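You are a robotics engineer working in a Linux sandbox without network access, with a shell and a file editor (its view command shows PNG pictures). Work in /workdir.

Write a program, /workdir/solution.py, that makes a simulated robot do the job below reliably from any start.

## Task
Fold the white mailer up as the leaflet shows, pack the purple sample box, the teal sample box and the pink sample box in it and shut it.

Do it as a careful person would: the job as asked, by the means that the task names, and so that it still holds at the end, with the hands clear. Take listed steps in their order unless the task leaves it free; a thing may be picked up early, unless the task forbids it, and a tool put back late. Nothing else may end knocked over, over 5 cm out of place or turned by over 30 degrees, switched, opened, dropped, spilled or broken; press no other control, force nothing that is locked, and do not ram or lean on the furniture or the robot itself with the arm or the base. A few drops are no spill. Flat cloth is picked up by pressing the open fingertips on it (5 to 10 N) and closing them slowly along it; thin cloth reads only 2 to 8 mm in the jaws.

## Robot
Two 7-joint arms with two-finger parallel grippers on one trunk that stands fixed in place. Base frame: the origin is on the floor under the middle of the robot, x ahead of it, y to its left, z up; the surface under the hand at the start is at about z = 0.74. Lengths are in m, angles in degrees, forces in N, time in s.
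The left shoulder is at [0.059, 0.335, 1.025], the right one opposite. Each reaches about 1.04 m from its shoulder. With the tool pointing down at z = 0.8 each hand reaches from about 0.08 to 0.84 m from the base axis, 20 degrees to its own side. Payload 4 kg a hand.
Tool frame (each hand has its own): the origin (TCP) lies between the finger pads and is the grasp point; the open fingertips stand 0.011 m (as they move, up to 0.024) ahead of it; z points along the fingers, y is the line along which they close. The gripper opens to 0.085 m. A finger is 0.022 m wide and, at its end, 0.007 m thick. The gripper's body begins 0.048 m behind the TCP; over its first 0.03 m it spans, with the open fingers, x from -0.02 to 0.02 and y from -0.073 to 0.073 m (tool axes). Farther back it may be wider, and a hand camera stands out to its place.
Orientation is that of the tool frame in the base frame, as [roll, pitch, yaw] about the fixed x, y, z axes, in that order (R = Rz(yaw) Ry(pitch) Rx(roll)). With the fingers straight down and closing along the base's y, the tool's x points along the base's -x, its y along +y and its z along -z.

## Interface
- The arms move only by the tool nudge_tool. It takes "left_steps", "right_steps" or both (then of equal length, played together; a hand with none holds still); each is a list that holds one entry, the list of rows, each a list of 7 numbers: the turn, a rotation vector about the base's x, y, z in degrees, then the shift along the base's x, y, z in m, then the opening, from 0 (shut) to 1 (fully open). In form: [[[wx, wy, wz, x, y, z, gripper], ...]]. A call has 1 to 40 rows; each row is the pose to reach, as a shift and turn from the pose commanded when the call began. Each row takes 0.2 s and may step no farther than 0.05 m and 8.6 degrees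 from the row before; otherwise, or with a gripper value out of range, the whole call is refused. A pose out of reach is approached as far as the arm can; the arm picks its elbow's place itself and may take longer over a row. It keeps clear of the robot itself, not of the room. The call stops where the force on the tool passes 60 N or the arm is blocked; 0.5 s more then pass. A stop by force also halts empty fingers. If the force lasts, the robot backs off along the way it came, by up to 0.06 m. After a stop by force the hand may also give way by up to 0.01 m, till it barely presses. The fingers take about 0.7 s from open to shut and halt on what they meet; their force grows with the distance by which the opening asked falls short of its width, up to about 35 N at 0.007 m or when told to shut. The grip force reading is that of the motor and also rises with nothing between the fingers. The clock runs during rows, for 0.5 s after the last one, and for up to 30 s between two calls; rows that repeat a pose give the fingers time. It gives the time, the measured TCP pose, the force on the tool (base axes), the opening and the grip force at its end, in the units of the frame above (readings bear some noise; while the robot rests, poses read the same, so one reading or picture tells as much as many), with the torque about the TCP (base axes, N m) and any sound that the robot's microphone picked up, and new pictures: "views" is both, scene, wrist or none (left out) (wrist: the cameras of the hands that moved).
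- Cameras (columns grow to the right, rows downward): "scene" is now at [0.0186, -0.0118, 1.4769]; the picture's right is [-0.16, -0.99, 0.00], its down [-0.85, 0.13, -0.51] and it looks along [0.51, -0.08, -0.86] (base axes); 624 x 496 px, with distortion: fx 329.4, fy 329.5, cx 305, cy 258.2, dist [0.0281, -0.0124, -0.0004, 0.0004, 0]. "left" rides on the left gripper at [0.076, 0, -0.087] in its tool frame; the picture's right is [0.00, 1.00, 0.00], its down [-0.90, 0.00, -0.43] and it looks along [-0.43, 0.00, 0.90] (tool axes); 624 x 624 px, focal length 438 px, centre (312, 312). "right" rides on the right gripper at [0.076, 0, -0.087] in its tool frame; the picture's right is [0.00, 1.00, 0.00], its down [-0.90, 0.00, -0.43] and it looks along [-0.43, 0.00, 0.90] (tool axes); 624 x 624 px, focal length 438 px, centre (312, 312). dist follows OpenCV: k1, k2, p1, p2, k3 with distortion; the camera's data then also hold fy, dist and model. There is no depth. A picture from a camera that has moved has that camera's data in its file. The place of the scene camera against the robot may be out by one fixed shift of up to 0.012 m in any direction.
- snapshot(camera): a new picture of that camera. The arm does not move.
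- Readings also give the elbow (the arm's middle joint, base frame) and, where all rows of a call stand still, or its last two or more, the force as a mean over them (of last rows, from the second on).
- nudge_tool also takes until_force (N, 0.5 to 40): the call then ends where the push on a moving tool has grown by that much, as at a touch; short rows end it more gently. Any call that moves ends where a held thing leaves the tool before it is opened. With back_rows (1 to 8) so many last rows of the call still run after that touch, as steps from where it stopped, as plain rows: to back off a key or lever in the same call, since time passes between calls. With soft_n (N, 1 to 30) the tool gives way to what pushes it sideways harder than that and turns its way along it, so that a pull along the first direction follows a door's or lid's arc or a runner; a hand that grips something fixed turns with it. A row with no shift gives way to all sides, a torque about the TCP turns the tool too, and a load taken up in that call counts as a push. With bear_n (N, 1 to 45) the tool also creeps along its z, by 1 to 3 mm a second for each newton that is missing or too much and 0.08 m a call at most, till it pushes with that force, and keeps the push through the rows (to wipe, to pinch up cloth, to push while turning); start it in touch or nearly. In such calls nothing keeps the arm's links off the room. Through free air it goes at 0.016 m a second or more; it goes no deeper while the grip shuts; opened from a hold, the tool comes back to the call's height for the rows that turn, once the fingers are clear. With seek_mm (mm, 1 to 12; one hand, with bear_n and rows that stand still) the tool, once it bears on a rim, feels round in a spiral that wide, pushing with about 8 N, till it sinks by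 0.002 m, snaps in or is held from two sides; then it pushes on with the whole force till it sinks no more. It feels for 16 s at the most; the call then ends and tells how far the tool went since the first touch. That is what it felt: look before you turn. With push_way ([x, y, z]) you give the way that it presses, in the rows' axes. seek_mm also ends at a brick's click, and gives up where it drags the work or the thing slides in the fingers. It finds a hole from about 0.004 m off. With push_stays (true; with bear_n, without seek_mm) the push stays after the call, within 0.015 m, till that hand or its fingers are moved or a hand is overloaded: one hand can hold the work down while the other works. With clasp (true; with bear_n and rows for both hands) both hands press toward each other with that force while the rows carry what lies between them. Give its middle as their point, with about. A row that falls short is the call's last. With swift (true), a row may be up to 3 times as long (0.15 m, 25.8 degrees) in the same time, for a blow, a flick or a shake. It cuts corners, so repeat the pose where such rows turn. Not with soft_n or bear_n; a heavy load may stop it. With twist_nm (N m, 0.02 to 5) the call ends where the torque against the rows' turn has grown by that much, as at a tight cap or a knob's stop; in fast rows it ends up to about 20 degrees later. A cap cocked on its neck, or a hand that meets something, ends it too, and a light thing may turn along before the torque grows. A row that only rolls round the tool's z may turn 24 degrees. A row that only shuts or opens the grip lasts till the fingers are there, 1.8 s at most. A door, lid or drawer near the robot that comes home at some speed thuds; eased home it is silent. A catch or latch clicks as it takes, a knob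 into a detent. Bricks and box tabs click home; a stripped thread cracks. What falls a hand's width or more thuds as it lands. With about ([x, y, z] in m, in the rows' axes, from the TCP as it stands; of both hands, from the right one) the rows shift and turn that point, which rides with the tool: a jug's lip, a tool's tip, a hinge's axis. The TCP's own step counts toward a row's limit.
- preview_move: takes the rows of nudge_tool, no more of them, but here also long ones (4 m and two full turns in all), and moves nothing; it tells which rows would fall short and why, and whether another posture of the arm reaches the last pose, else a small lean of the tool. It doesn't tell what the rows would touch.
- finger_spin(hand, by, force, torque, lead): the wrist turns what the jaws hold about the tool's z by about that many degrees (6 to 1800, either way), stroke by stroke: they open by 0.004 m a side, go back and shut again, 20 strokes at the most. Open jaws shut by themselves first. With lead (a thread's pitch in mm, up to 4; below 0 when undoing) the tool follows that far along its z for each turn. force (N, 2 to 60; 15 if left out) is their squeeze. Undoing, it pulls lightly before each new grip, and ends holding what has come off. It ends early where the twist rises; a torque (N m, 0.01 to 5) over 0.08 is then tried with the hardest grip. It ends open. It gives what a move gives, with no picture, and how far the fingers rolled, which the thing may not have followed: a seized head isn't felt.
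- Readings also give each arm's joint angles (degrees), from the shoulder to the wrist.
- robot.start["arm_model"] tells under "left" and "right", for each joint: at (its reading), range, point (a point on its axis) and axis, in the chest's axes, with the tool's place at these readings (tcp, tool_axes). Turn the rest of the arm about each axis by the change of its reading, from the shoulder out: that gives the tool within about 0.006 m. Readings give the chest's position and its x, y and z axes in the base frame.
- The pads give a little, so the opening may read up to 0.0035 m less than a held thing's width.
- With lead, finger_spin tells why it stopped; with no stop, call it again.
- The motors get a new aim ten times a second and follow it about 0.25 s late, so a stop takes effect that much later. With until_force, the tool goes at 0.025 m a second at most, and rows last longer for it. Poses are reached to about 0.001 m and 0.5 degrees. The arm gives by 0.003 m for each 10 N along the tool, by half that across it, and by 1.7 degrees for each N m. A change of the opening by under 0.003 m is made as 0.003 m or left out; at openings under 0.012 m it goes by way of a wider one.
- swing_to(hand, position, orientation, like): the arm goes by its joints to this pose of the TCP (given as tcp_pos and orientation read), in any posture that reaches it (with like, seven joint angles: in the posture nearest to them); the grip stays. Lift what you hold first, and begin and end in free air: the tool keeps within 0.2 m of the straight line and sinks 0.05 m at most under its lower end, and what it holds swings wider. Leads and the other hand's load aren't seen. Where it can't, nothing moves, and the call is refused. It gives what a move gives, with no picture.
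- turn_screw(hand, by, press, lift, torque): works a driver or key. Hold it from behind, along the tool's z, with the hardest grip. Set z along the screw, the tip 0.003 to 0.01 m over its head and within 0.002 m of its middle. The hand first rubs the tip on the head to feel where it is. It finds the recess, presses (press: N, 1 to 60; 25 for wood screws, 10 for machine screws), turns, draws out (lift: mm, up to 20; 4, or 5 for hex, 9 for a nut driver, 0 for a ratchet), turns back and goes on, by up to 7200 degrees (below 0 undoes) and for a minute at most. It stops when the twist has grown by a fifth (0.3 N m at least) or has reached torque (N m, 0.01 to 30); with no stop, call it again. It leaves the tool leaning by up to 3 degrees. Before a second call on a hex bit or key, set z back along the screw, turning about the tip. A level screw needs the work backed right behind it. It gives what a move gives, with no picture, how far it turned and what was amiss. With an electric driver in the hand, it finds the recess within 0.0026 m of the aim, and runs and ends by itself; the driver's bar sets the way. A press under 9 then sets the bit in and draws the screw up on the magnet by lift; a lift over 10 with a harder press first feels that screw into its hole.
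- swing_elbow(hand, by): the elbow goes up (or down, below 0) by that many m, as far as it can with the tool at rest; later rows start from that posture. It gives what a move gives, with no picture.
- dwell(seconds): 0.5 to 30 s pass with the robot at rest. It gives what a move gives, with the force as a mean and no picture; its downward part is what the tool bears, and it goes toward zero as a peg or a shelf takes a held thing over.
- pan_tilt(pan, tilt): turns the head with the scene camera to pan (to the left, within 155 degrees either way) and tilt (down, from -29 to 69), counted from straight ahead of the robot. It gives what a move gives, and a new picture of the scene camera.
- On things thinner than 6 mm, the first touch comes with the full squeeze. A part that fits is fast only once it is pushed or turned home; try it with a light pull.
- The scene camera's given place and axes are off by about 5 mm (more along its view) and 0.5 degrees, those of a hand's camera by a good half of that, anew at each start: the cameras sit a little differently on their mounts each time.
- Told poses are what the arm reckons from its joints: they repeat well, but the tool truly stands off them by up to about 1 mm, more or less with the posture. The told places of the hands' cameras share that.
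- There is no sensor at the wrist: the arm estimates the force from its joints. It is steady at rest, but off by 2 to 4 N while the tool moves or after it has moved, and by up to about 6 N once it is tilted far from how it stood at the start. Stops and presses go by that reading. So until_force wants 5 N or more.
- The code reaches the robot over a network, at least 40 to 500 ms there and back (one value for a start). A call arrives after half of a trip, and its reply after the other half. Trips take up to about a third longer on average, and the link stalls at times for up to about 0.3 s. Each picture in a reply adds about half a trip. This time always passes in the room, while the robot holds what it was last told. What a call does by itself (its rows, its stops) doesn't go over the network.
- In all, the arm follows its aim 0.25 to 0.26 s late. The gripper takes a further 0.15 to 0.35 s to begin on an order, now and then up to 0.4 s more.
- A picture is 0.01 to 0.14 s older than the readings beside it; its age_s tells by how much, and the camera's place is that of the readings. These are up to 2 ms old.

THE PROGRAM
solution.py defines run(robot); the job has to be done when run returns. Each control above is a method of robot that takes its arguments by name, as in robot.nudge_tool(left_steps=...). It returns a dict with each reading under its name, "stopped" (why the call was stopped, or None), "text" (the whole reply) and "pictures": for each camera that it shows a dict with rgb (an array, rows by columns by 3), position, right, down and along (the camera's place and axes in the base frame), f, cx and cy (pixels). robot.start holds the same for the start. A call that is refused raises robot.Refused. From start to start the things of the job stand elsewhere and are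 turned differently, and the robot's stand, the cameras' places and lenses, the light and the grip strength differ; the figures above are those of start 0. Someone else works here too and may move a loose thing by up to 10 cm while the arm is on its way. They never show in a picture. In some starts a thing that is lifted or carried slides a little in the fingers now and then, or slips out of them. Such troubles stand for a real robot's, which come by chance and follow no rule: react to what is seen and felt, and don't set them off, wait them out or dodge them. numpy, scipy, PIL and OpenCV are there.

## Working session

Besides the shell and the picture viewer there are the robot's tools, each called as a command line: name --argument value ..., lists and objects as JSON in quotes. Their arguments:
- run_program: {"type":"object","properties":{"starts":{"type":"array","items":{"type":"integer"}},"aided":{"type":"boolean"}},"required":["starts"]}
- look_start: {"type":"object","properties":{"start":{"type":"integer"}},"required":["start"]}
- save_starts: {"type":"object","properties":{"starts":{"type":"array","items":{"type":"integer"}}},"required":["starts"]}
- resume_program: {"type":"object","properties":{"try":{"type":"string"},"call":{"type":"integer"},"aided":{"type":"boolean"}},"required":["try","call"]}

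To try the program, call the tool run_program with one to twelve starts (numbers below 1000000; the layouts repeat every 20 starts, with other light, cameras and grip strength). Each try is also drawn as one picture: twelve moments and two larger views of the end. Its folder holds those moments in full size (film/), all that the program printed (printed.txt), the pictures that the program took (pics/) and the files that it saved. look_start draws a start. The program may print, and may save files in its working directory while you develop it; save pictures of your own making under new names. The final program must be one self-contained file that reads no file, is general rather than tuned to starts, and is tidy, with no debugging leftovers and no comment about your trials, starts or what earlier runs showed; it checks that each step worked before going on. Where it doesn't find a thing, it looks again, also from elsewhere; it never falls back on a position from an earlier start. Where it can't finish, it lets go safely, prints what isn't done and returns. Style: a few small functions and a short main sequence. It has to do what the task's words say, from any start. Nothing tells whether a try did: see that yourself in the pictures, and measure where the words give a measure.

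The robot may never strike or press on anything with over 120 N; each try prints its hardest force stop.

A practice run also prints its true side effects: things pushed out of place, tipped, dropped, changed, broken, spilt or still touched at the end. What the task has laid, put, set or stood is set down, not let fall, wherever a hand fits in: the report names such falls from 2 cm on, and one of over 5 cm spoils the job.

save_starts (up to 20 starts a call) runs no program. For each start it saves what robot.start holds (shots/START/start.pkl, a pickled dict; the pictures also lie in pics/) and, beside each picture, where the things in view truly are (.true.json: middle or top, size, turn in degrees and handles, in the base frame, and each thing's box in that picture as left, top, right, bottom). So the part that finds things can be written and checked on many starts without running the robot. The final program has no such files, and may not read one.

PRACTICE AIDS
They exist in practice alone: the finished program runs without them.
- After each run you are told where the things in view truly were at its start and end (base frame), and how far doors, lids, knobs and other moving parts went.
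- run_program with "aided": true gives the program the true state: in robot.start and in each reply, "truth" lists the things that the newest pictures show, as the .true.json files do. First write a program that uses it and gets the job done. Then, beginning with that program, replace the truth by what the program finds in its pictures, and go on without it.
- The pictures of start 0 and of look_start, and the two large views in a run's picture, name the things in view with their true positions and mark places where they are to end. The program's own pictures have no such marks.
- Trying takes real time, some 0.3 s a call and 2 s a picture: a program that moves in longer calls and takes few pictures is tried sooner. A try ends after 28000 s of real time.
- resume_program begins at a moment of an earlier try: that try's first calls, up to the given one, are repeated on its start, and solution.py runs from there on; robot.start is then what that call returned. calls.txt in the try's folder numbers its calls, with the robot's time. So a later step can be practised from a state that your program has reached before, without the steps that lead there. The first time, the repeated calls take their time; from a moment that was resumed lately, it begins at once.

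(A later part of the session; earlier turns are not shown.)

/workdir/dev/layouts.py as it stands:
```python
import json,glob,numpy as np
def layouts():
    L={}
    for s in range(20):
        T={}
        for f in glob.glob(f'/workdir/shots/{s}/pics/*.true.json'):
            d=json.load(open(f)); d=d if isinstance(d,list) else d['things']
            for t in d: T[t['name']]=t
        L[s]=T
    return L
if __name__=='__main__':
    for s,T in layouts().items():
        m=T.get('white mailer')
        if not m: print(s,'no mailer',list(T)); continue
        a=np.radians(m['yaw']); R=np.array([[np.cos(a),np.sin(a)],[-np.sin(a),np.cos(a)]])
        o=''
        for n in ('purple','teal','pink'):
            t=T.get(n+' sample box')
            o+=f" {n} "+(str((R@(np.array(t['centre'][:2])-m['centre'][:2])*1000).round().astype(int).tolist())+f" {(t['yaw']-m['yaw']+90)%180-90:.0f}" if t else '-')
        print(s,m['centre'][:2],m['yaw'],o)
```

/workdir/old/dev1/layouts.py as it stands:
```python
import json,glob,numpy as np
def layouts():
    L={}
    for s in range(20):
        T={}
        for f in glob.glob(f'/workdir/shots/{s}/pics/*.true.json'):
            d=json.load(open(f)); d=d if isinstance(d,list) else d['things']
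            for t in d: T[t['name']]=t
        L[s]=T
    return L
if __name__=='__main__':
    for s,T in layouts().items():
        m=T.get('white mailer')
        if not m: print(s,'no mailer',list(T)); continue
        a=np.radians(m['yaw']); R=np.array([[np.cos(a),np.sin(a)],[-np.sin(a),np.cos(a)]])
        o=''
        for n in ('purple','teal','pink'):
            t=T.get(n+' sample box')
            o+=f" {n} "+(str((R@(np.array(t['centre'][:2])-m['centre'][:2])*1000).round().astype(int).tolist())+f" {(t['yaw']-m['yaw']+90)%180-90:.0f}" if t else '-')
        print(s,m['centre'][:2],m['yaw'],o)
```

resume_program --try "044_start19" --call 178 --aided true

```text
start 19: the program ran to its end; ended at 437 s after 69 calls; force stops 0; side effects: none; picture: runs/045_start19/film.png
truly, at the start (base frame, m): white mailer middle [0.503, 0.064, 0.741], turned -90.0 degrees; purple sample box middle [0.577, 0.346, 0.748], turned -86.0 degrees; white mailer inside top [0.507, 0.064, 0.743], turned -90.0 degrees; teal sample box middle [0.703, 0.358, 0.748], turned 169.0 degrees; pink sample box middle [0.738, -0.131, 0.748], turned 98.0 degrees; white mailer right front ear middle [0.415, -0.045, 0.741], turned to -0.0 degrees (shut 90.0, open 0.0); white mailer right outer wall middle [0.502, -0.056, 0.741], turned to -0.0 degrees (shut 90.0, open 0.0); white mailer right wall top middle [0.501, -0.091, 0.741], turned to 0.0 degrees (shut 90.0, open 0.0); white mailer right inner wall middle [0.501, -0.125, 0.741], turned to 0.0 degrees (shut 90.0, open 0.0); white mailer front wall middle [0.415, 0.065, 0.741], turned to 0.0 degrees (shut 90.0, open 0.0); white mailer right back ear middle [0.588, -0.046, 0.741], turned to 0.0 degrees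 (shut 90.0, open 0.0); roller bush middle [0.65, 0.57, 0.745], turned -90.0 degrees; white mailer back wall middle [0.591, 0.064, 0.741], turned to -0.0 degrees (shut 90.0, open 0.0); pinch roller middle [0.73, 0.53, 0.751], turned -90.0 degrees; roller bush middle [0.65, 0.63, 0.745], turned -90.0 degrees; white mailer left inner wall middle [0.504, 0.253, 0.741], turned to 0.0 degrees (shut 90.0, open 0.0)
truly, at the end (base frame, m): white mailer middle [0.515, 0.065, 0.741], turned -93.0 degrees; purple sample box middle [0.577, 0.346, 0.748], turned -86.0 degrees; white mailer inside top [0.519, 0.065, 0.743], turned -93.0 degrees; teal sample box middle [0.703, 0.358, 0.748], turned 169.0 degrees; pink sample box middle [0.738, -0.131, 0.748], turned 98.0 degrees; white mailer left lid wing middle [0.581, 0.162, 0.86], turned to -0.8 degrees (shut 90.0, open 0.0); white mailer right lid wing middle [0.57, -0.038, 0.86], turned to 0.1 degrees (shut 90.0, open 0.0); white mailer left wall top middle [0.519, 0.15, 0.806], turned to 69.6 degrees (shut 90.0, open 0.0); white mailer left outer wall middle [0.519, 0.153, 0.773], turned to 89.7 degrees (shut 90.0, open 0.0); white mailer left inner wall middle [0.519, 0.145, 0.776], turned to 106.8 degrees (shut 90.0, open 0.0); white mailer left back ear middle [0.551, 0.148, 0.772], turned to 89.5 degrees (shut 90.0, open 0.0); white mailer tuck flap middle [0.579, 0.062, 0.942], turned to 1.0 degrees (shut 90.0, open 0.0); white mailer lid middle [0.576, 0.062, 0.859], turned to -1.3 degrees (shut 90.0, open 0.0); white mailer right wall top middle [0.51, -0.02, 0.804], turned to 92.8 degrees (shut 90.0, open 0.0); white mailer right outer wall middle [0.51, -0.023, 0.773], turned to 89.6 degrees (shut 90.0, open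 0.0); white mailer back wall middle [0.572, 0.062, 0.773], turned to 88.3 degrees (shut 90.0, open 0.0)
truly, parts that move: white mailer right front ear turns from 90 (shut) to 0 (open) degrees: -0 at the start, -0 to 99.2 on the way, 89.5 at the end; white mailer right outer wall turns from 90 (shut) to 0 (open) degrees: -0 at the start, -0 to 92.4 on the way, 89.6 at the end; white mailer right wall top turns from 90 (shut) to 0 (open) degrees: 0 at the start, 0 to 94.5 on the way, 92.8 at the end; white mailer right inner wall turns from 90 (shut) to 0 (open) degrees: 0 at the start, 0 to 109.2 on the way, 86.6 at the end; white mailer front wall turns from 90 (shut) to 0 (open) degrees: 0 at the start, 0 to 88.9 on the way, 88.9 at the end; white mailer right back ear turns from 90 (shut) to 0 (open) degrees: 0 at the start, 0 to 99.4 on the way, 89.5 at the end; white mailer back wall turns from 90 (shut) to 0 (open) degrees: -0 at the start, -0 to 88.3 on the way, 88.3 at the end; white mailer left inner wall turns from 90 (shut) to 0 (open) degrees: 0 at the start, 0 to 106.9 on the way, 106.8 at the end
1 t0 back=87.8 front=88.8 LI=29 RBE=90 RFE=90 RI=86 RO=90 RT=93
## raised2: call 196
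[381s] ridge L tip[ 83.6 -11.6  71.2] err[0.5 0.4 2.6] F[ 2.6 -3.2  6.3] g0.0
  T  [513.8  65.  -92.9] z741 t0 back=87.9 front=88.8 LBE=90 LFE=90 LI=61 LO=90 RBE=90 RFE=90 RI=86 RO=90 RT=93
## ridge: call 199
[389s] flat L tip[ 79.  -11.   64.2] err[ 2.5  1.  14. ] F[ 7.5 -7.6 28.6] g0.0
  T  [514.2  65.  -92.9] z741 t0 back=87.9 front=88.8 LBE=90 LFE=90 LI=32 LO=90 LT=95 RBE=90 RFE=90 RI=86 RO=90 RT=93
  T creased [514.2  65.  -92.9] z741 t0 back=87.9 front=88.8 LI=32 LO=52 LT=55 RBE=90 RI=86 RO=90 RT=93
## creased: call 206
[398s] roll 96 L tip[100.2 -10.4  71.4] err[ 0.3 -0.5 -0.2] F[ 2.  -1.4 -0.4] g70.4
  T  [514.4  65.2 -92.9] z741 t0 back=87.9 front=88.8 LBE=87 LI=36 LO=60 LT=66 RBE=90 RFE=90 RI=86 RO=90 RT=93
[401s] roll 120 L tip[ 70.1 -10.8  45.6] err[ 0.1 -0.3 -0.1] F[1.7 0.3 0.2] g51.2
  T  [514.6  65.2 -92.9] z741 t0 back=88.2 front=88.8 LBE=89 LI=45 LO=83 LT=73 RBE=90 RFE=90 RI=86 RO=90 RT=93
[404s] roll 152 L tip[ 75.3 -11.1  31. ] err[0.4 0.8 1.5] F[ 2.8 -0.2  3.1] g30.1
  T  [514.8  65.2 -92.9] z741 t0 back=88.3 front=88.8 LBE=90 LFE=90 LI=52 LO=90 LT=98 RBE=90 RFE=90 RI=86 RO=90 RT=93
[407s] roll 180 L tip[ 81.2 -11.1  28.1] err[-3.9  0.9  6. ] F[-2.1 -1.8 10.3] g20.0
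  T  [514.8  65.4 -92.9] z741 t0 back=88.3 front=88.9 LBE=89 LFE=89 LI=76 LO=89 LT=89 RBE=90 RI=87 RO=90 RT=93
[409s] shut L tip[ 81.3 -11.1  28.3] err[-3.8  0.9  6.2] F[-2.  -1.8  9.5] g20.0
  T  [514.8  65.4 -92.9] z741 t0 back=88.3 front=88.9 LBE=89 LI=77 LO=89 LT=88 RBE=90 RI=87 RO=90 RT=93
## shut-1: call 222
   ! 223 nudge_tool stopped in row 1 (left hand): the held thing left the tool; the commanded pose is now the measured one
[413s] eased L tip[ 84.4 -10.5  25.3] err[-0.7  1.5  3.2] F[ 1.6 -1.3  6.6] g12.0
  T  [514.6  65.  -92.9] z741 t0 back=88.3 front=88.9 LBE=90 LI=107 LO=90 LT=70 RBE=90 RI=87 RO=90 RT=93
  T open [514.6  65.  -92.9] z741 t0 back=88.3 front=88.9 LBE=90 LI=107 LO=90 LT=70 RBE=90 RI=87 RO=90 RT=93
  T up [514.6  65.  -92.9] z741 t0 back=88.3 front=88.9 LBE=90 LI=107 LO=90 LT=70 RBE=90 RI=87 RO=90 RT=93
## rolled: call 232
[422s] seated L tip[ 82.1 -10.9  66.6] err[ 0.1 -0.9 14.6] F[ 4.  -8.6 28.5] g0.0
  T  [514.6  65.  -92.9] z741 t0 back=88.3 front=88.9 LBE=90 LI=107 LO=90 LT=70 RBE=90 RFE=90 RI=87 RO=90 RT=93
## side2: call 237
  T free [514.7  65.  -92.9] z741 t0 back=88.3 front=88.9 LBE=90 LI=107 LO=90 LT=70 RBE=90 RFE=90 RI=87 RO=90 RT=93
## free2: call 243
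```

```bash
cd /workdir && python3 - <<'EOF'
from PIL import Image
import glob
a=sorted(glob.glob('runs/045_start19/pics/*right.png'))
ims=[Image.open(a[-2]),Image.open(a[-1])]
W=Image.new('RGB',(1248,624))
for i,m in enumerate(ims): W.paste(m,(624*(i%2),624*(i//2)))
W.save('tmp/v.png')
EOF
```

```text
(no output)
```

View /workdir/tmp/v.png

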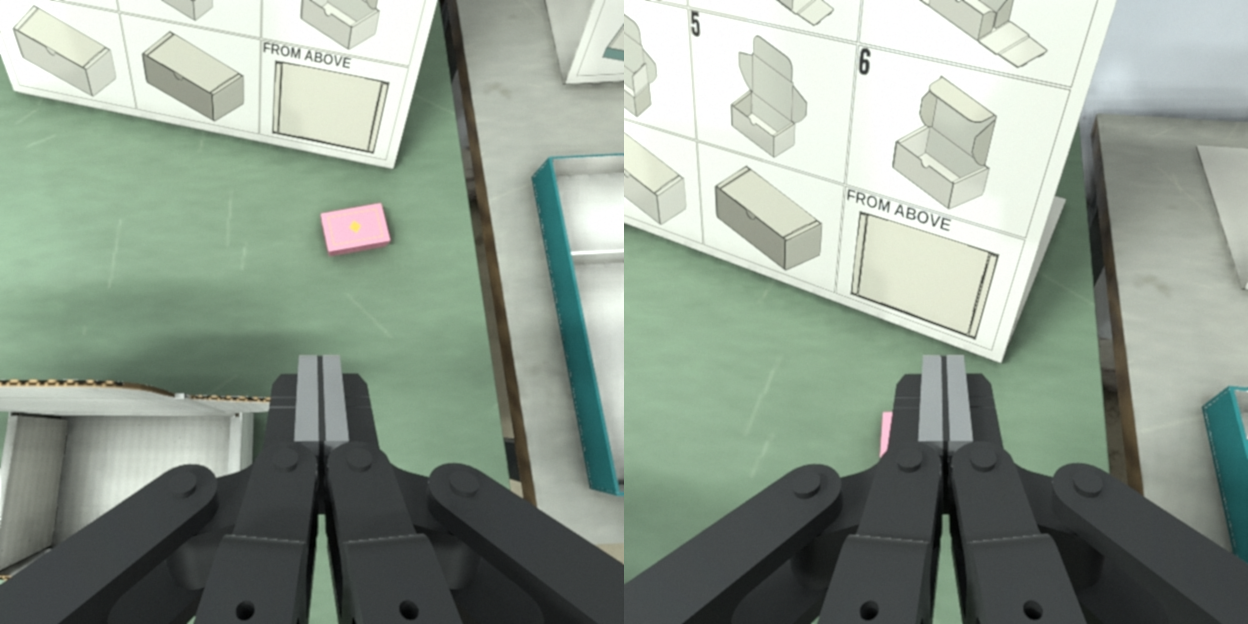

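```bash
cd /workdir && cat dev/chk.py
```

```text
import sys; sys.path.insert(0,'/workdir'); sys.path.insert(0,'/workdir/dev')
from solution import *
from layouts import layouts
def body(gap=0):
    P=[]
    def box(x0,x1,y0,y1,u0,u1,tag,st=5):
        n=lambda a,b:np.linspace(a,b,max(2,int(abs(b-a)/st)+1))
        G=np.stack(np.meshgrid(n(x0,x1),n(y0,y1),-n(u0,u1)),-1).reshape(-1,3); P.append((tag,G))
    P.append(('finger',finger_points(gap)))
    sh=tip_ahead(gap)-tip_ahead(0)
    K=[]
    for u in np.arange(47,106+sh,4):
        w=np.interp(u,[47,90+sh*0.3],[31+gap/2,62+gap*0.13])
        for s in (1,-1):
            for y in np.linspace(max(gap/2*(1-(u-47)/25),0),w,8):
                for x in (-1,1): K.append((x*(19.5 if y<w-14 else 14),s*y,-u))
    P.append(('knuckle',np.array(K)))
    C=[(r*np.cos(a),r*np.sin(a),-u-sh) for u,r in [(u,np.interp(u,[100,130,160,170],[25,38,38,46])) for u in range(100,340,8)] for a in np.arange(0,6.28,.3)]
    P.append(('body',np.array(C)))
    box(-57,-32,-15,15,113+sh,150+sh,'block'); box(65,100,-22,22,113+sh,150+sh,'camera'); box(35,82,-45,45,165+sh,200+sh,'module',8)
    return P
def card_clear(tip,hand,gap,bends,skip=()):
    out={}
    for tag,G in body(gap):
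        W=G@hand.T+tip
        out[(tag,'table')]=W[:,2].min()
        for n in PANELS:
            T,t=placed(n,bends); L=(W-t)@T
            a=-within(PANELS[n][3],L); b=np.abs(L[:,2]-1.5)-1.5
            d=np.where((a>0)&(b>0),np.hypot(a,b),np.maximum(a,b)).min()
            if (tag,n) not in skip: out[(tag,n)]=d
    return out
def report(name,states,lim=10,skip=()):
    W={}
    for i,(tip,hand,gap,b) in enumerate(states):
        for k,d in card_clear(np.array(tip,float),hand,gap,b,skip).items():
            if d<W.get(k,(1e9,))[0]: W[k]=(d,i)
    print(name,len(states),'; '.join(f"{a}-{b} {d:.0f}@{i}" for (a,b),(d,i) in sorted(W.items(),key=lambda x:x[1]) if d<lim))
def hands_clear(a,b):
    from scipy.spatial import cKDTree
    A=np.vstack([G@a[1].T+a[0] for _,G in body(a[2])]); B=np.vstack([G@b[1].T+b[0] for _,G in body(b[2])])
    return cKDTree(A).query(B)[0].min()
POSES={s:vec(T['white mailer']['centre'][0]*1000,T['white mailer']['centre'][1]*1000,T['white mailer']['yaw']) for s,T in layouts().items()}
def wrist_margin(pose,side,role,tip,hand):
    turn=rot(Z,pose[2])*[side,1,1]; w=vec(*pose[:2],740)+turn@(tip-hand[:,2]*333)
    d=np.linalg.norm(w-vec(60,-335*side*role,1025)); return min(d-244,735-d)
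def reach_report(name,variants,role=1,both=True):
    o=[]
    for s,p in POSES.items():
        m=[max(min(wrist_margin(p,side,role,np.array(q[0],float),q[1]) for q in v) for v in variants) for side in (1,-1)]
        m=min(m) if both else max(m)
        if m<25: o.append(f"{s}:{m:.0f}")
    print(name,'reach',' '.join(o))
def margins(S,role=1):
    return [round(min(wrist_margin(p,side,role,np.array(q[0],float),q[1]) for p in POSES.values() for side in (1,-1))) for q in S]
def sched(b,keys):
    K=np.array(keys,float); cam,lx,ly=[np.interp(b,K[:,0],K[:,i]) for i in (1,2,3)]
    return tool(cam,np.hypot(lx,ly),np.degrees(np.arctan2(ly,lx)))
```

```bash
cd /workdir; ls dev; cat dev/a_model.py; cat dev/b_rig.py
```

```text
a_model.py
b_rig.py
c_steps.py
chk.py
e.py
e1.py
e2.py
e3.py
e4.py
e5.py
e6.py
e7.py
kin.py
layouts.py
lib.py
mk
ops.py
py
res
state.py
x_dev.py
"""Fold a roll-end mailer, pack three sample boxes in it and shut it.

Lengths are in mm and angles in degrees. Moves are planned in the mailer's frame: the origin lies on the
table under the middle of its floor, x points to the right, y to the lid and z up.
"""
import cv2
import numpy as np
from scipy.spatial.transform import Rotation

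X, Y, Z = np.eye(3)
TABLE = 740.0
CARD = 3.0
HANDS = {1: 'right', -1: 'left'}


class Failed(Exception):
    """A step could not be done."""


def vec(*values):
    return np.array(values, float)


def rot(axis, degrees):
    return Rotation.from_rotvec(np.asarray(axis, float) * degrees, degrees=True).as_matrix()


def rotvec(matrix):
    return Rotation.from_matrix(matrix).as_rotvec(degrees=True)


def rect(x0, x1, y0, y1):
    return [(x0, y0), (x1, y0), (x1, y1), (x0, y1)]


# ---------------------------------------------------------------- the card

def cut_panels():
    """Each panel of the blank: its parent, a point of its crease, the way it extends and its outline."""
    ear = [(85, 59), (138, 59), (138, 101), (118, 116), (85, 118)]
    panels = {
        'floor': (None, None, None, rect(-88.2, 88.2, -56.5, 56.5)),
        'front': ('floor', (0, -56.5), (0, -1), rect(-85, 85, -119, -56.5)),
        'back': ('floor', (0, 56.5), (0, 1), rect(-85, 85, 56.5, 119.6)),
        'lid': ('back', (0, 119.6), (0, 1), rect(-77, 77, 119.6, 229.2)),
        'tuck': ('lid', (0, 229.2), (0, 1),
                 [(-74, 229.2), (74, 229.2), (74, 270), (58, 287), (-58, 287), (-74, 270)]),
    }
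    for sign, side in HANDS.items():
        for name, parent, crease, outline in (
                ('front ear', 'front', 85, [(x, -y) for x, y in ear]),
                ('back ear', 'back', 85, ear),
                ('outer', 'floor', 88.2, rect(88.2, 151.3, -58, 58)),
                ('top', side + ' outer', 151.3, rect(151.3, 158.2, -55, 55)),
                ('inner', side + ' top', 158.2, [(158.2, -54), (220, -50), (220, 50), (158.2, 54)]),
                ('wing', 'lid', 77, [(77, 121), (133, 166), (133, 202), (77, 222)])):
            panels[f'{side} {name}'] = (parent, (sign * crease, 0), (sign, 0), [(sign * x, y) for x, y in outline])
    return panels


PANELS = cut_panels()


def placed(panel, bends):
    """Turn and shift that take a panel from the flat blank to its place with the creases at these bends."""
    parent, crease, way, _ = PANELS[panel]
    if parent is None:
        return np.eye(3), np.zeros(3)
    turn, shift = placed(parent, bends)
    own = rot(np.cross([*way, 0], Z), bends.get(panel, 0))
    pivot = vec(*crease, CARD / 2)
    return turn @ own, shift + turn @ (pivot - own @ pivot)


def spot_on(panel, bends, x, y, z=0):
    turn, shift = placed(panel, bends)
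    return turn @ vec(x, y, z) + shift


def within(outline, points):
    """How far points lie inside a convex outline (below 0: outside)."""
    corners = np.array(outline, float)
    normals = (np.roll(corners, -1, 0) - corners) @ [[0, 1], [-1, 0]]
    normals /= np.linalg.norm(normals, axis=1)[:, None]
    normals *= np.sign(np.sum((corners.mean(0) - corners) * normals, 1))[:, None]
    return (points[..., :2] @ normals.T - np.sum(corners * normals, 1)).min(-1)


# ---------------------------------------------------------------- the hand

def tool(camera, lean=0, toward=0):
    """Fingers down, with the hand's camera at one azimuth and its body leaning toward another."""
    return rot(rot(Z, toward) @ Y, lean) @ rot(Z, camera) @ rot(X, 180)


def blend(at, keys):
    """A hand turn between keys of (value, camera azimuth, lean along x, lean along y)."""
    values, *columns = np.array(keys, float).T
    camera, x, y = (np.interp(at, values, column) for column in columns)
    return tool(camera, np.hypot(x, y), np.degrees(np.arctan2(y, x)))


def tip_ahead(gap):
    """How far the fingertips stand ahead of the TCP at this opening."""
    return np.sqrt(57.1 ** 2 - (gap / 2 - 4.9) ** 2) - 32.6


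def finger_points(gap=0):
    """Points on the fingers, in tool axes from the middle between the fingertips."""
    return np.array([(x, side * y, -up) for up in range(0, 48, 2) for x in (-11, 0, 11) for side in (1, -1)
                     for y in (gap / 2, gap / 2 + (7 if up < 7 else 8.7 + 0.475 * up))])


def against(panel, bends, spot, hand, gap=0):
    """Where the fingertips are when they touch the outside of a panel, over a spot of the flat blank."""
    turn, shift = placed(panel, bends)
    points = finger_points(gap) @ hand.T @ turn + [*spot, 0]
    return turn @ vec(*spot, -points[within(PANELS[panel][3], points) > 0, 2].max()) + shift


def resting(hand, gap=0):
    """Height of the middle between the fingertips when their lowest corner is at height 0."""
    return -(finger_points(gap) @ hand.T)[:, 2].min()


# ---------------------------------------------------------------- the arms

WORK, HOLD = 1, -1
WRIST, WRIST_SPAN = 333, (256, 722)


class Arm:
    """Kinematics of one arm, from the model that the robot gives."""

    def __init__(self, model, chest):
        self.zero = np.array(model['at'])
        self.limits = np.array(model['range'])
        self.points = (np.array(model['point']) + chest) * 1000
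        self.axes = np.array(model['axis'])
        self.tcp = (np.array(model['tcp']) + chest) * 1000
        self.hand = np.array(model['tool_axes']).T

    def forward(self, joints):
        turn, shift, points, axes = np.eye(3), np.zeros(3), [], []
        for point, axis, own in zip(self.points, self.axes, rot(self.axes, (joints - self.zero)[:, None])):
            points.append(turn @ point + shift)
            axes.append(turn @ axis)
            turn, shift = turn @ own, shift + turn @ (point - own @ point)
        return turn @ self.tcp + shift, turn @ self.hand, np.array(points), np.array(axes)

    def eased(self, tip, hand):
        """The hand, tilted about its fingertips no more than it takes to bring the wrist within reach."""
        for _ in range(40):
            out = tip - WRIST * hand[:, 2] - self.points[1]
            span = np.linalg.norm(out)
            excess = span - np.clip(span, *WRIST_SPAN)
            if abs(excess) < 0.5:
                break
            hand = rot(np.cross(hand[:, 2], out / span), np.clip(np.degrees(excess / WRIST), -2, 2)) @ hand
        return hand

    def inverse(self, place, hand, swivel):
        """Joint angles with the elbow up and swung outward by swivel."""
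        joints, free = vec(0, 30, -swivel, 85, 15, 70, 0), [0, 1, 3, 4, 5, 6]
        for _ in range(60):
            tcp, turn, points, axes = self.forward(joints)
            error = np.r_[(place - tcp) / 300, np.radians(rotvec(hand @ turn.T))]
            slope = np.vstack([np.cross(axes, tcp - points).T / 300, axes.T])[:, free]
            step = np.degrees(np.linalg.solve(slope.T @ slope + 1e-3 * np.eye(6), slope.T @ error))
            joints[free] += step / max(1, abs(step).max() / 15)
            if abs(step).max() < 0.05:
                break
        return (joints + 180) % 360 - 180


class Rig:
    """Moves the fingertips in the mailer's frame.

    With side = -1 that frame is mirrored and the hands swap, so that each step is written for the right side
    alone: the hand on that side is WORK and the other one is HOLD.
    """

    def __init__(self, robot):
        self.robot, self.reply, self.side = robot, robot.start, 1
        self.pose = np.zeros(3)
        self.arms = {name: Arm(robot.start['arm_model'][name], robot.start['chest position']) for name in HANDS.values()}
        self.aim = {name: self.reading(name) for name in HANDS.values()}
        self.gap = {name: min(85, self.reply[name + '_finger_gap'] * 1000) for name in HANDS.values()}

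    def name(self, role):
        return HANDS[role * self.side]

    def reading(self, name):
        return (np.array(self.reply[name + '_tcp_pos']) * 1000,
                Rotation.from_euler('xyz', self.reply[name + '_orientation'], degrees=True).as_matrix())

    def frame(self):
        return rot(Z, self.pose[2]) * [self.side, 1, 1], vec(*self.pose[:2], TABLE)

    def to_base(self, role, tip, hand, gap):
        turn, origin = self.frame()
        tip = origin + turn @ tip
        hand = self.arms[self.name(role)].eased(tip, turn @ hand * [1, self.side, 1])
        return tip - hand[:, 2] * tip_ahead(gap), hand

    def from_base(self, place, hand, gap):
        turn, origin = self.frame()
        return turn.T @ (place + hand[:, 2] * tip_ahead(gap) - origin), turn.T @ hand * [1, self.side, 1]

    def at(self, role):
        """The fingertips' place, the hand's turn and the opening that were last asked for."""
        name = self.name(role)
        return (*self.from_base(*self.aim[name], self.gap[name]), self.gap[name])

    def tip(self, role):
        name = self.name(role)
        return self.from_base(*self.reading(name), self.gap[name])[0]

    def force(self, role):
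        return self.frame()[0].T @ self.reply[self.name(role) + '_wrist_force']

    def rows(self, role, points, step):
        """Cut a path into rows. A point is a place, or a tuple of place, hand turn and perhaps opening."""
        rows, last = [], self.at(role)
        for point in points:
            point = point if isinstance(point, tuple) else (point,)
            point = (np.array(point[0], float), *point[1:], *last[len(point):])
            shift, turn, opening = point[0] - last[0], rotvec(point[1] @ last[1].T), point[2] - last[2]
            count = int(max(np.linalg.norm(shift) / step, np.linalg.norm(turn) / 8, abs(opening) / 25) * 0.999) + 1
            for share in np.arange(1, count + 1) / count:
                gap = last[2] + share * opening
                rows.append((*self.to_base(role, last[0] + share * shift, rot(turn, share) @ last[1], gap), gap))
            last = point
        return rows

    def go(self, role, points, step=40, **options):
        """Move a hand along a path, by at most step a row. Gives why it stopped early, or None."""
        name, rows = self.name(role), self.rows(role, points, step)
        while rows:
            place, hand = self.aim[name]
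            batch = rows[:next((i for i, row in enumerate(rows) if np.linalg.norm(rotvec(row[1] @ hand.T)) > 165), 40)][:40]
            steps = [np.r_[rotvec(row[1] @ hand.T), (row[0] - place) / 1000, row[2] / 85].tolist() for row in batch]
            self.reply = self.robot.nudge_tool(**{name + '_steps': [steps]}, **options)
            why = self.reply['stopped'] or ('out of reach' if 'out of reach' in self.reply['text'] else None)
            if why:
                self.aim[name] = self.reading(name)
                if 'left the tool' not in why:
                    return why
                nearest = np.argmin([np.linalg.norm(row[0] - self.aim[name][0]) for row in batch])
                rest = [(*self.from_base(*row), row[2]) for row in rows[nearest:]]
                rows = self.rows(role, rest, step)
            else:
                *self.aim[name], self.gap[name] = batch[-1]
                rows = rows[len(batch):]
        return None

    def swing(self, role, tip, hand, swivel=25):
        """Take a hand to a pose in free air by its joints."""
        name = self.name(role)
        place, hand = self.to_base(role, vec(*tip), hand, self.gap[name])
        self.reply = self.robot.swing_to(
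            hand=name, position=(place / 1000).tolist(), like=self.arms[name].inverse(place, hand, swivel).tolist(),
            orientation=Rotation.from_matrix(hand).as_euler('xyz', degrees=True).tolist())
        self.aim[name] = self.reading(name)

    def wait(self, seconds):
        self.reply = self.robot.dwell(seconds=seconds)
```

```bash
cd /workdir; cat dev/c_steps.py; cat dev/x_dev.py; cat dev/e.py; cat dev/mk; cat dev/res
```

```text
# ---------------------------------------------------------------- folding

def park(g, role, hand=tool(90)):
    """Take a hand up and out to its side, and turn it for its next step without winding up the wrist."""
    tip, turn, _ = g.at(role)
    home = vec(role * 230, -10, 180)
    rise = [[*tip[:2], max(tip[2] + 20, 100)]] if tip[2] < 150 else []
    unwind = [(home, tool(90))] if turn[:, 0] @ hand[:, 0] < 0 else []
    g.go(role, rise + [home] + unwind + [(home, hand, 0)])


def pin(g, x, y, hand, gap, depth=11):
    """Press the card down on the table with the holding hand."""
    down = vec(x, y, CARD + resting(hand, gap))
    g.go(HOLD, [(down + 110 * Z, hand, gap), down + 7 * Z])
    g.go(HOLD, [down - depth * Z], step=6)
    truth(g,'pinned')


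def pry(g, panel, edge, hand):
    """Take a flat panel up to 60 degrees with the side of the shut fingers.

    A hard push on its edge lifts it by friction and cracks the crease. It springs back half of the way, and the
    fingers then get under it.
    """
    out = vec(*PANELS[panel][2], 0)
    def beside(bend, off):
        return spot_on(panel, {panel: bend}, *edge) + out * (11 + off)
    g.go(WORK, [(beside(0, 7) + 80 * Z, hand, 0), beside(0, 7) + 8 * Z])
    g.go(WORK, [beside(0, 7), beside(0, -9)], step=5); show(g,'pushed',(1,-1))
    g.go(WORK, [beside(bend, -9) for bend in range(3, 64, 3)]); show(g,'63'); truth(g,fit=False)
    g.go(WORK, [beside(63, 42), beside(0, 10) + 3 * Z]); truth(g,'cracked')
    g.go(WORK, [beside(bend, 0) - 17 * Z for bend in range(20, 61, 4)], step=8)


def raise_front(g):
    hand, holder = tool(90), tool(0, 40, 180)
    park(g, HOLD, holder)
    park(g, WORK, hand)
    pin(g, -12, 64, holder, 85, depth=19)
    pry(g, 'front', (30, -119), hand)
    arc = [against('front', {'front': bend}, (np.interp(bend, [65, 90], [30, 42]), np.interp(bend, [110, 150], [-104, -100])), hand)
           for bend in range(65, 146, 8)]
    g.go(WORK, arc)
    g.wait(5); show(g,'over'); truth(g,fit=False)
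    g.go(WORK, arc[:0:-1] + [[42, -100, 90]]); truth(g,'front')


def lift_back(g):
    hand, holder = tool(0, 8, 270), tool(285)
    park(g, HOLD, holder)
    park(g, WORK, hand)
    pin(g, -10, -15, holder, 85, depth=20)
    def beside(bend, off):
        return spot_on('tuck', {'back': bend}, 85 + off, 243) - Z * np.interp(bend, [0, 8, 70], [2.5, 1, 5]) + resting(hand) * Z
    g.go(WORK, [(beside(0, 7) + 80 * Z, hand, 0), beside(0, 7) + 8 * Z])
    g.go(WORK, [beside(0, 7), beside(0, -12)], step=4); show(g,'pushed',(1,-1))
    g.go(WORK, [beside(bend, -12) for bend in np.arange(0.5, 8.1, 0.5)]); show(g,'8'); truth(g,fit=False)
    g.go(WORK, [beside(bend, -12) for bend in [*range(9, 20, 2), *range(20, 91, 3)]]); show(g,'90'); truth(g,fit=False)
    g.go(WORK, [beside(bend, -12) for bend in range(85, 54, -5)] + [beside(55, 50)]); truth(g,'released')


def hold_side(g):
    holder = tool(180, 3, 180)
    park(g, HOLD, holder)
    pin(g, -196, 8, holder, 70)


def push_back(g, start, end, seconds):
    """Reach behind the tuck flap and swing the back wall forward with it."""
    def behind(bend):
        hand = blend(bend, [(45, 10, 45, 3), (100, 20, 12, 14)])
        return against('tuck', {'back': bend}, (50, 245), hand), hand
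    first = behind(start)
    g.go(WORK, [(first[0] + vec(130, 0, 40), first[1], 0), first[0] + 80 * X] + [behind(bend) for bend in range(start, end + 1, 6)])
    g.wait(seconds); show(g,'over'); truth(g,fit=False)
    g.go(WORK, [behind(bend) for bend in range(end - 8, 62, -8)] + [behind(62)])
    g.go(WORK, [g.at(WORK)[0] + 130 * X]); truth(g,'back')


EARS = {'right back ear': ((127, 69), [(0, 0, 38, 13), (60, 0, 40, 8), (90, 10, 34, -8), (125, 20, 14, -19)]),
        'right front ear': ((123, -69), [(0, 0, 36, -5), (60, 0, 26, 0), (110, 15, 14, 5), (145, 20, 10, 10)])}


def behind_ear(ear, bend):
    spot, keys = EARS[ear]
    hand = blend(bend, keys)
    tip = against(ear, {'front': 86, 'back': 86, ear: bend}, spot, hand)
    return vec(*tip[:2], CARD + 3 + resting(hand)), hand


def fold_ears(g):
    for ear in EARS:
        first = behind_ear(ear, -15)
        g.go(WORK, [(first[0] + vec(70, 0, 90), first[1], 0), first[0] + vec(35, 0, 15), first])
        g.go(WORK, [behind_ear(ear, bend) for bend in range(-8, 153, 8)]); g.wait(4); show(g,ear); truth(g,cams=('scene',g.name(WORK)),fit=False)
        g.go(WORK, [behind_ear(ear, bend) for bend in (140, 130, 120)])
        g.go(WORK, [g.at(WORK)[0] + vec(0, 0, 70), [200, 0, 130]]); truth(g,'released',cams=('scene',g.name(WORK)))


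def on_inner_wall(outer, top, inner, x):
    return spot_on('right inner', {'right outer': outer, 'right top': top, 'right inner': inner}, x, -12)


def raise_side(g):
    hand, holder = tool(0), tool(180, 10, 180)
    park(g, WORK, hand)
    park(g, HOLD, holder)
    pin(g, -45, -10, holder, 0, depth=19)
    pry(g, 'right inner', (220, -12), hand)
    arc = [against('right inner', {'right outer': bend, 'right top': 10, 'right inner': 52}, (203, -12), hand)
           for bend in range(2, 95, 4)]
    g.go(WORK, arc)
    g.wait(3); truth(g,'outer',fit=False)
    g.go(WORK, arc[:7:-2] + [[190, -12, 110]]); truth(g,'rest')


def square_ends(g):
    """Hold both end walls upright: the open fingers press on the far ears and draw them together."""
    hand = tool(180)
    g.go(HOLD, [[*g.at(HOLD)[0][:2], 110], ([-88, 0, 100], hand, 85), [-88, 0, 75]]); truth(g,'above',cams=('scene',g.name(HOLD)),fit=False)
    g.go(HOLD, [[-88, 0, 60]], step=4); show(g,'down',(HOLD,)); truth(g,cams=('scene',g.name(HOLD)),fit=False)
    g.go(HOLD, [([-88, 0, 60 - 0.9 * i], hand, 85 - 6 * i) for i in range(1, 5)]); show(g,'closed',(HOLD,)); truth(g,cams=('scene',g.name(HOLD)),fit=False)


def on_ridge(top):
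    return on_inner_wall(90, top, min(45, 90 - top), 170) + vec(10 - top / 30, 0, -3 - top / 7)


def reach_ridge(g):
    """Push the side wall upright close to its ridge, and bear lightly on that."""
    def behind(outer):
        hand = blend(outer, [(45, 0, 20, 0), (90, 0, 0, 0)])
        return on_inner_wall(outer, 6, 34, 170) + 11 * hand[:, 0], hand
    first = behind(38)
    g.go(WORK, [(first[0] + vec(35, 0, 30), first[1], 0)] + [behind(outer) for outer in range(38, 87, 6)] + [behind(90)])
    g.go(WORK, [on_ridge(top) for top in (10, 20, 28)], step=3); show(g,'ridge'); truth(g,fit=False)


def flatten_ridge(g):
    g.go(WORK, [on_ridge(top) for top in range(40, 91, 10)], step=3)
    g.wait(4); show(g,'flat'); truth(g,cams=('scene',g.name(WORK)),fit=False)
    g.go(WORK, [[82, -12, 70], [110, -12, 95], [140, -12, 125]], step=15); truth(g,'creased',cams=('scene',g.name(WORK)))


def rolling(roll):
    """One finger rides on the inner wall, while the other one closes in on the outer wall."""
    hand = blend(roll, [(118, 90, 20, -20), (160, 90, 0, -20)])
    across = hand[:, 1] * np.sign(hand[0, 1])
    outer = np.interp(roll, [75, 85, 95, 105, 118], [42, 52, 70, 82, 90])
    top = np.interp(roll, [75, 150, 180], [45, 85, 70])
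    inner = on_inner_wall(outer, top, roll - top, np.interp(roll, [120, 180], [199, 203]))
    inner += Z * resting(hand) * np.interp(roll, [130, 180], [1, 0]) + X * np.interp(roll, [85, 105], [5, 0])
    gap = min(80, (90 + np.interp(roll, [95, 105, 118, 135], [45, 22, 5, 0]) - inner[0]) / across[0])
    return inner + across * gap / 2, hand, gap


def roll_side(g):
    first = rolling(72)
    g.go(WORK, [(first[0] + vec(10, 0, 40), *first[1:])])
    for rolls in (range(72, 97, 3), range(99, 121, 3), range(124, 153, 4), range(156, 181, 3)):
        g.go(WORK, [rolling(roll) for roll in rolls]); show(g,f'roll {rolls[-1]}'); truth(g,cams=('scene',g.name(WORK)),fit=False)
    g.go(WORK, [(*g.at(WORK)[:2], 0)]); show(g,'shut'); truth(g,cams=('scene',g.name(WORK)),fit=False); mark(g,f'shut{g.side}')
    g.go(WORK, [(*g.at(WORK)[:2], 13)]); show(g,'eased'); truth(g,cams=('scene',g.name(WORK)),fit=False)
    g.go(WORK, [(*g.at(WORK)[:2], 45)]); truth(g,'open',cams=('scene',g.name(WORK)),fit=False)
    g.go(WORK, [g.at(WORK)[0] + 60 * Z], step=20); truth(g,'up',cams=('scene',g.name(WORK)),fit=False)


def seat_tabs(g):
    g.go(WORK, [([82, -10, 85], tool(60, 5, 270), 0), [82, -10, 70]])
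    g.go(WORK, [[82, -10, 52]], step=4); show(g,'seated'); truth(g,cams=('scene',g.name(WORK)),fit=False)
    g.go(WORK, [[82, -10, 100]])

# ---- development aids
np.set_printoptions(precision=1,suppress=True,linewidth=200)
TN={'front wall':'front','back wall':'back','tuck flap':'tuck'}
def tname(n):
    n=n[13:]; return TN.get(n,n.replace(' wall top',' top').replace(' wall','').replace('lid wing','wing'))
def abbr(n): return ''.join(w[0] for w in n.split()).upper() if ' ' in n else n
BENDS={}; THINGS={}
def truth(g,tag='',cams=('scene',),fit=True):
    T={}
    for c in cams:
        for t in g.robot.snapshot(camera=c).get('truth') or []: T[t['name']]=t
    THINGS.update(T)
    B={tname(n):t['now'] for n,t in T.items() if n.startswith('white mailer ') and 'now' in t}
    for n,t in T.items():
        if n.endswith(' ear') and n.split()[-2] not in B and 'white mailer' in T:
            a=np.array(t['axis']); a=a*np.sign(a[2]) if abs(a[2])>.3 else None
            if a is not None: B[n.split()[-2]]=np.degrees(np.arctan2(a[2],a@rot(Z,T['white mailer']['yaw'])[:,1]*(1 if 'back' in n else -1)))
    BENDS.update(B)
    m=T.get('white mailer'); o=''
    if m:
        new=vec(m['centre'][0]*1000,m['centre'][1]*1000,m['yaw'])
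        P=[(np.array(T['white mailer '+n]['pivot'][:2])*1000,q) for n,q in (('left outer wall',(-88.3,0)),('right outer wall',(88.3,0)),('front wall',(0,-56.5)),('back wall',(0,56.4))) if 'white mailer '+n in T]+[(new[:2].copy(),(0,0))]
        ax=[np.degrees(np.arctan2(*(np.array(T['white mailer '+n]['axis'][:2])[::-1])))+d for n,d in (('left outer wall',-90),('right outer wall',90),('front wall',180),('back wall',0)) if 'white mailer '+n in T]
        if ax: new[2]+=np.clip(np.mean([(a-new[2]+180)%360-180 for a in ax]),-.5,.5)*0.6
        new[:2]=np.mean([p-rot(Z,new[2])[:2,:2]@q for p,q in P],0)
        o=f"{new} z{m['centre'][2]*1000:.0f} t{m['tilt']}"
        if fit: g.pose=new
    print('  T',tag,o,' '.join(f"{abbr(n)}={v:.{1 if n in('front','back') else 0}f}" for n,v in sorted(B.items()) if abs(v)>1.5))
def show(g,tag='',roles=(WORK,)):
    print(f"[{g.reply['clock']:.0f}s] {tag}",*[f"{g.name(r)[0].upper()} tip{g.tip(r)} err{g.tip(r)-g.at(r)[0]} F{g.force(r)} g{g.reply[g.name(r)+'_finger_gap']*1000:.1f}" for r in roles])
def joints(g): print('   q',*[np.round(g.reply[h+'_joint angles']).astype(int) for h in ('left','right')],*[np.round(g.reply[h+'_elbow'],2).tolist() for h in ('left','right')])
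class Loud:
    def __init__(s,r): s.r=r; s.start=r.start; s.Refused=r.Refused; s.n=0
    def __getattr__(s,k):
        def f(**a):
            r=getattr(s.r,k)(**a); s.n+=1
            extra=[l for l in r['text'].split('\n') if l.strip() and not l.startswith(('clock','left_','right_','chest','head','left joints','right joints','left joint','right joint'))]
            if extra and k not in('snapshot','preview_move'): print(f'   ! {s.n} {k}',' | '.join(extra)[:260])
            return r
        return f
def rig(robot,cls=None):
    resumed='arm_model' not in robot.start or robot.start['clock']>0
    if 'arm_model' not in robot.start: robot.start['arm_model']=ARM_MODEL
    g=(cls or Rig)(Loud(robot))
    for h in g.gap:
        if g.gap[h]<5: g.gap[h]=0
    if resumed and STATE:
        import pickle,base64
        d=pickle.loads(base64.b64decode(STATE)); g.robot.n=d.pop('n'); g.__dict__.update(d)
    if 'truth' in robot.start: truth(g,'start')
    return g
def mark(g,tag):
    import pickle,base64
    d={k:v for k,v in g.__dict__.items() if k not in('robot','reply','arms')}; d['n']=g.robot.n
    open('states.txt','a').write(f"{tag} {g.robot.n} {base64.b64encode(pickle.dumps(d)).decode()}\n")
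    print(f'## {tag}: call {g.robot.n}')
ARM_MODEL={'left': {'at': [-6.16, 29.62, -39.26, 81.16, 18.81, 75.91, 145.96], 'range': [[-175.0, 175.0], [-126.0, 126.0], [-175.0, 175.0], [2.0, 145.0], [-175.0, 175.0], [-117.0, 117.0], [-175.0, 175.0]], 'point': [[0.06, 0.33, -0.1284], [0.0594, 0.3353, 0.0], [0.1621, 0.3528, 0.1829], [0.2625, 0.3587, 0.3678], [0.4271, 0.2404, 0.3188], [0.5122, 0.1828, 0.2929], [0.5119, 0.1828, 0.1255]], 'axis': [[0.0, 0.0, -1.0], [-0.1073, 0.9942, 0.0], [0.4914, 0.053, 0.8693], [0.464, 0.8288, -0.3128], [0.8038, -0.5423, -0.2445], [0.5593, 0.829, -0.0001], [-0.001, 0.0006, -1.0]], 'slides': [False, False, False, False, False, False, False], 'tcp': [0.5118, 0.1828, -0.0166], 'tool_axes': [[-1.0, -0.0006, 0.001], [-0.0006, 1.0, 0.0006], [-0.001, 0.0006, -1.0]]}, 'right': {'at': [-14.08, 31.9, -50.1, 84.35, 24.77, 75.3, 141.96], 'range': [[-175.0, 175.0], [-126.0, 126.0], [-175.0, 175.0], [2.0, 145.0], [-175.0, 175.0], [-117.0, 117.0], [-175.0, 175.0]], 'point': [[0.06, -0.33, -0.1284], [0.0587, -0.3352, 0.0], [0.165, -0.3684, 0.1786], [0.2698, -0.3905, 0.3598], [0.4256, -0.2613, 0.3095], [0.5061, -0.198, 0.2826], [0.506, -0.1978, 0.1151]], 'axis': [[0.0, 0.0, 1.0], [0.2432, 0.97, 0.0], [-0.5126, 0.1285, -0.8489], [-0.4757, 0.7806, 0.4054], [-0.7618, -0.596, 0.2538], [-0.6162, 0.7876, 0.0003], [0.0001, -0.0002, 1.0]], 'slides': [False, False, False, False, False, False, False], 'tcp': [0.506, -0.1978, -0.0269], 'tool_axes': [[-1.0, 0.0, 0.0001], [0.0, 1.0, 0.0002], [-0.0001, 0.0002, -1.0]]}}
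def run(robot):
    g=rig(robot)
    g.side=-1
    raise_side(g); mark(g,'raised2')
    reach_ridge(g); mark(g,'ridge'); flatten_ridge(g); mark(g,'creased')
    roll_side(g); mark(g,'rolled'); seat_tabs(g); mark(g,'side2')
    g.go(HOLD,[g.at(HOLD)[0]+30*Z]); park(g,HOLD); park(g,WORK); truth(g,'free',cams=('scene','left','right')); mark(g,'free2')
    g.side=1
    g.go(WORK,[([150,60,260],tool(90,40,270),0)]); g.robot.snapshot(camera='right')
    g.go(WORK,[([200,200,160],tool(100,60,280),0)]); g.robot.snapshot(camera='right')
#!/bin/sh
cd /workdir; cat dev/a_model.py dev/b_rig.py dev/c_steps.py dev/x_dev.py dev/state.py "$@" > solution.py; python3 -c "import solution"
#!/bin/sh
# dev/res RUNNUMBER TAG : embed the state saved at that mark
cd /workdir; grep "^$2 " runs/$1_*/states.txt | tail -1 | awk '{print "STATE=\"" $3 "\""}' > dev/state.py; grep "^$2 " runs/$1_*/states.txt | tail -1 | cut -d' ' -f1,2
```

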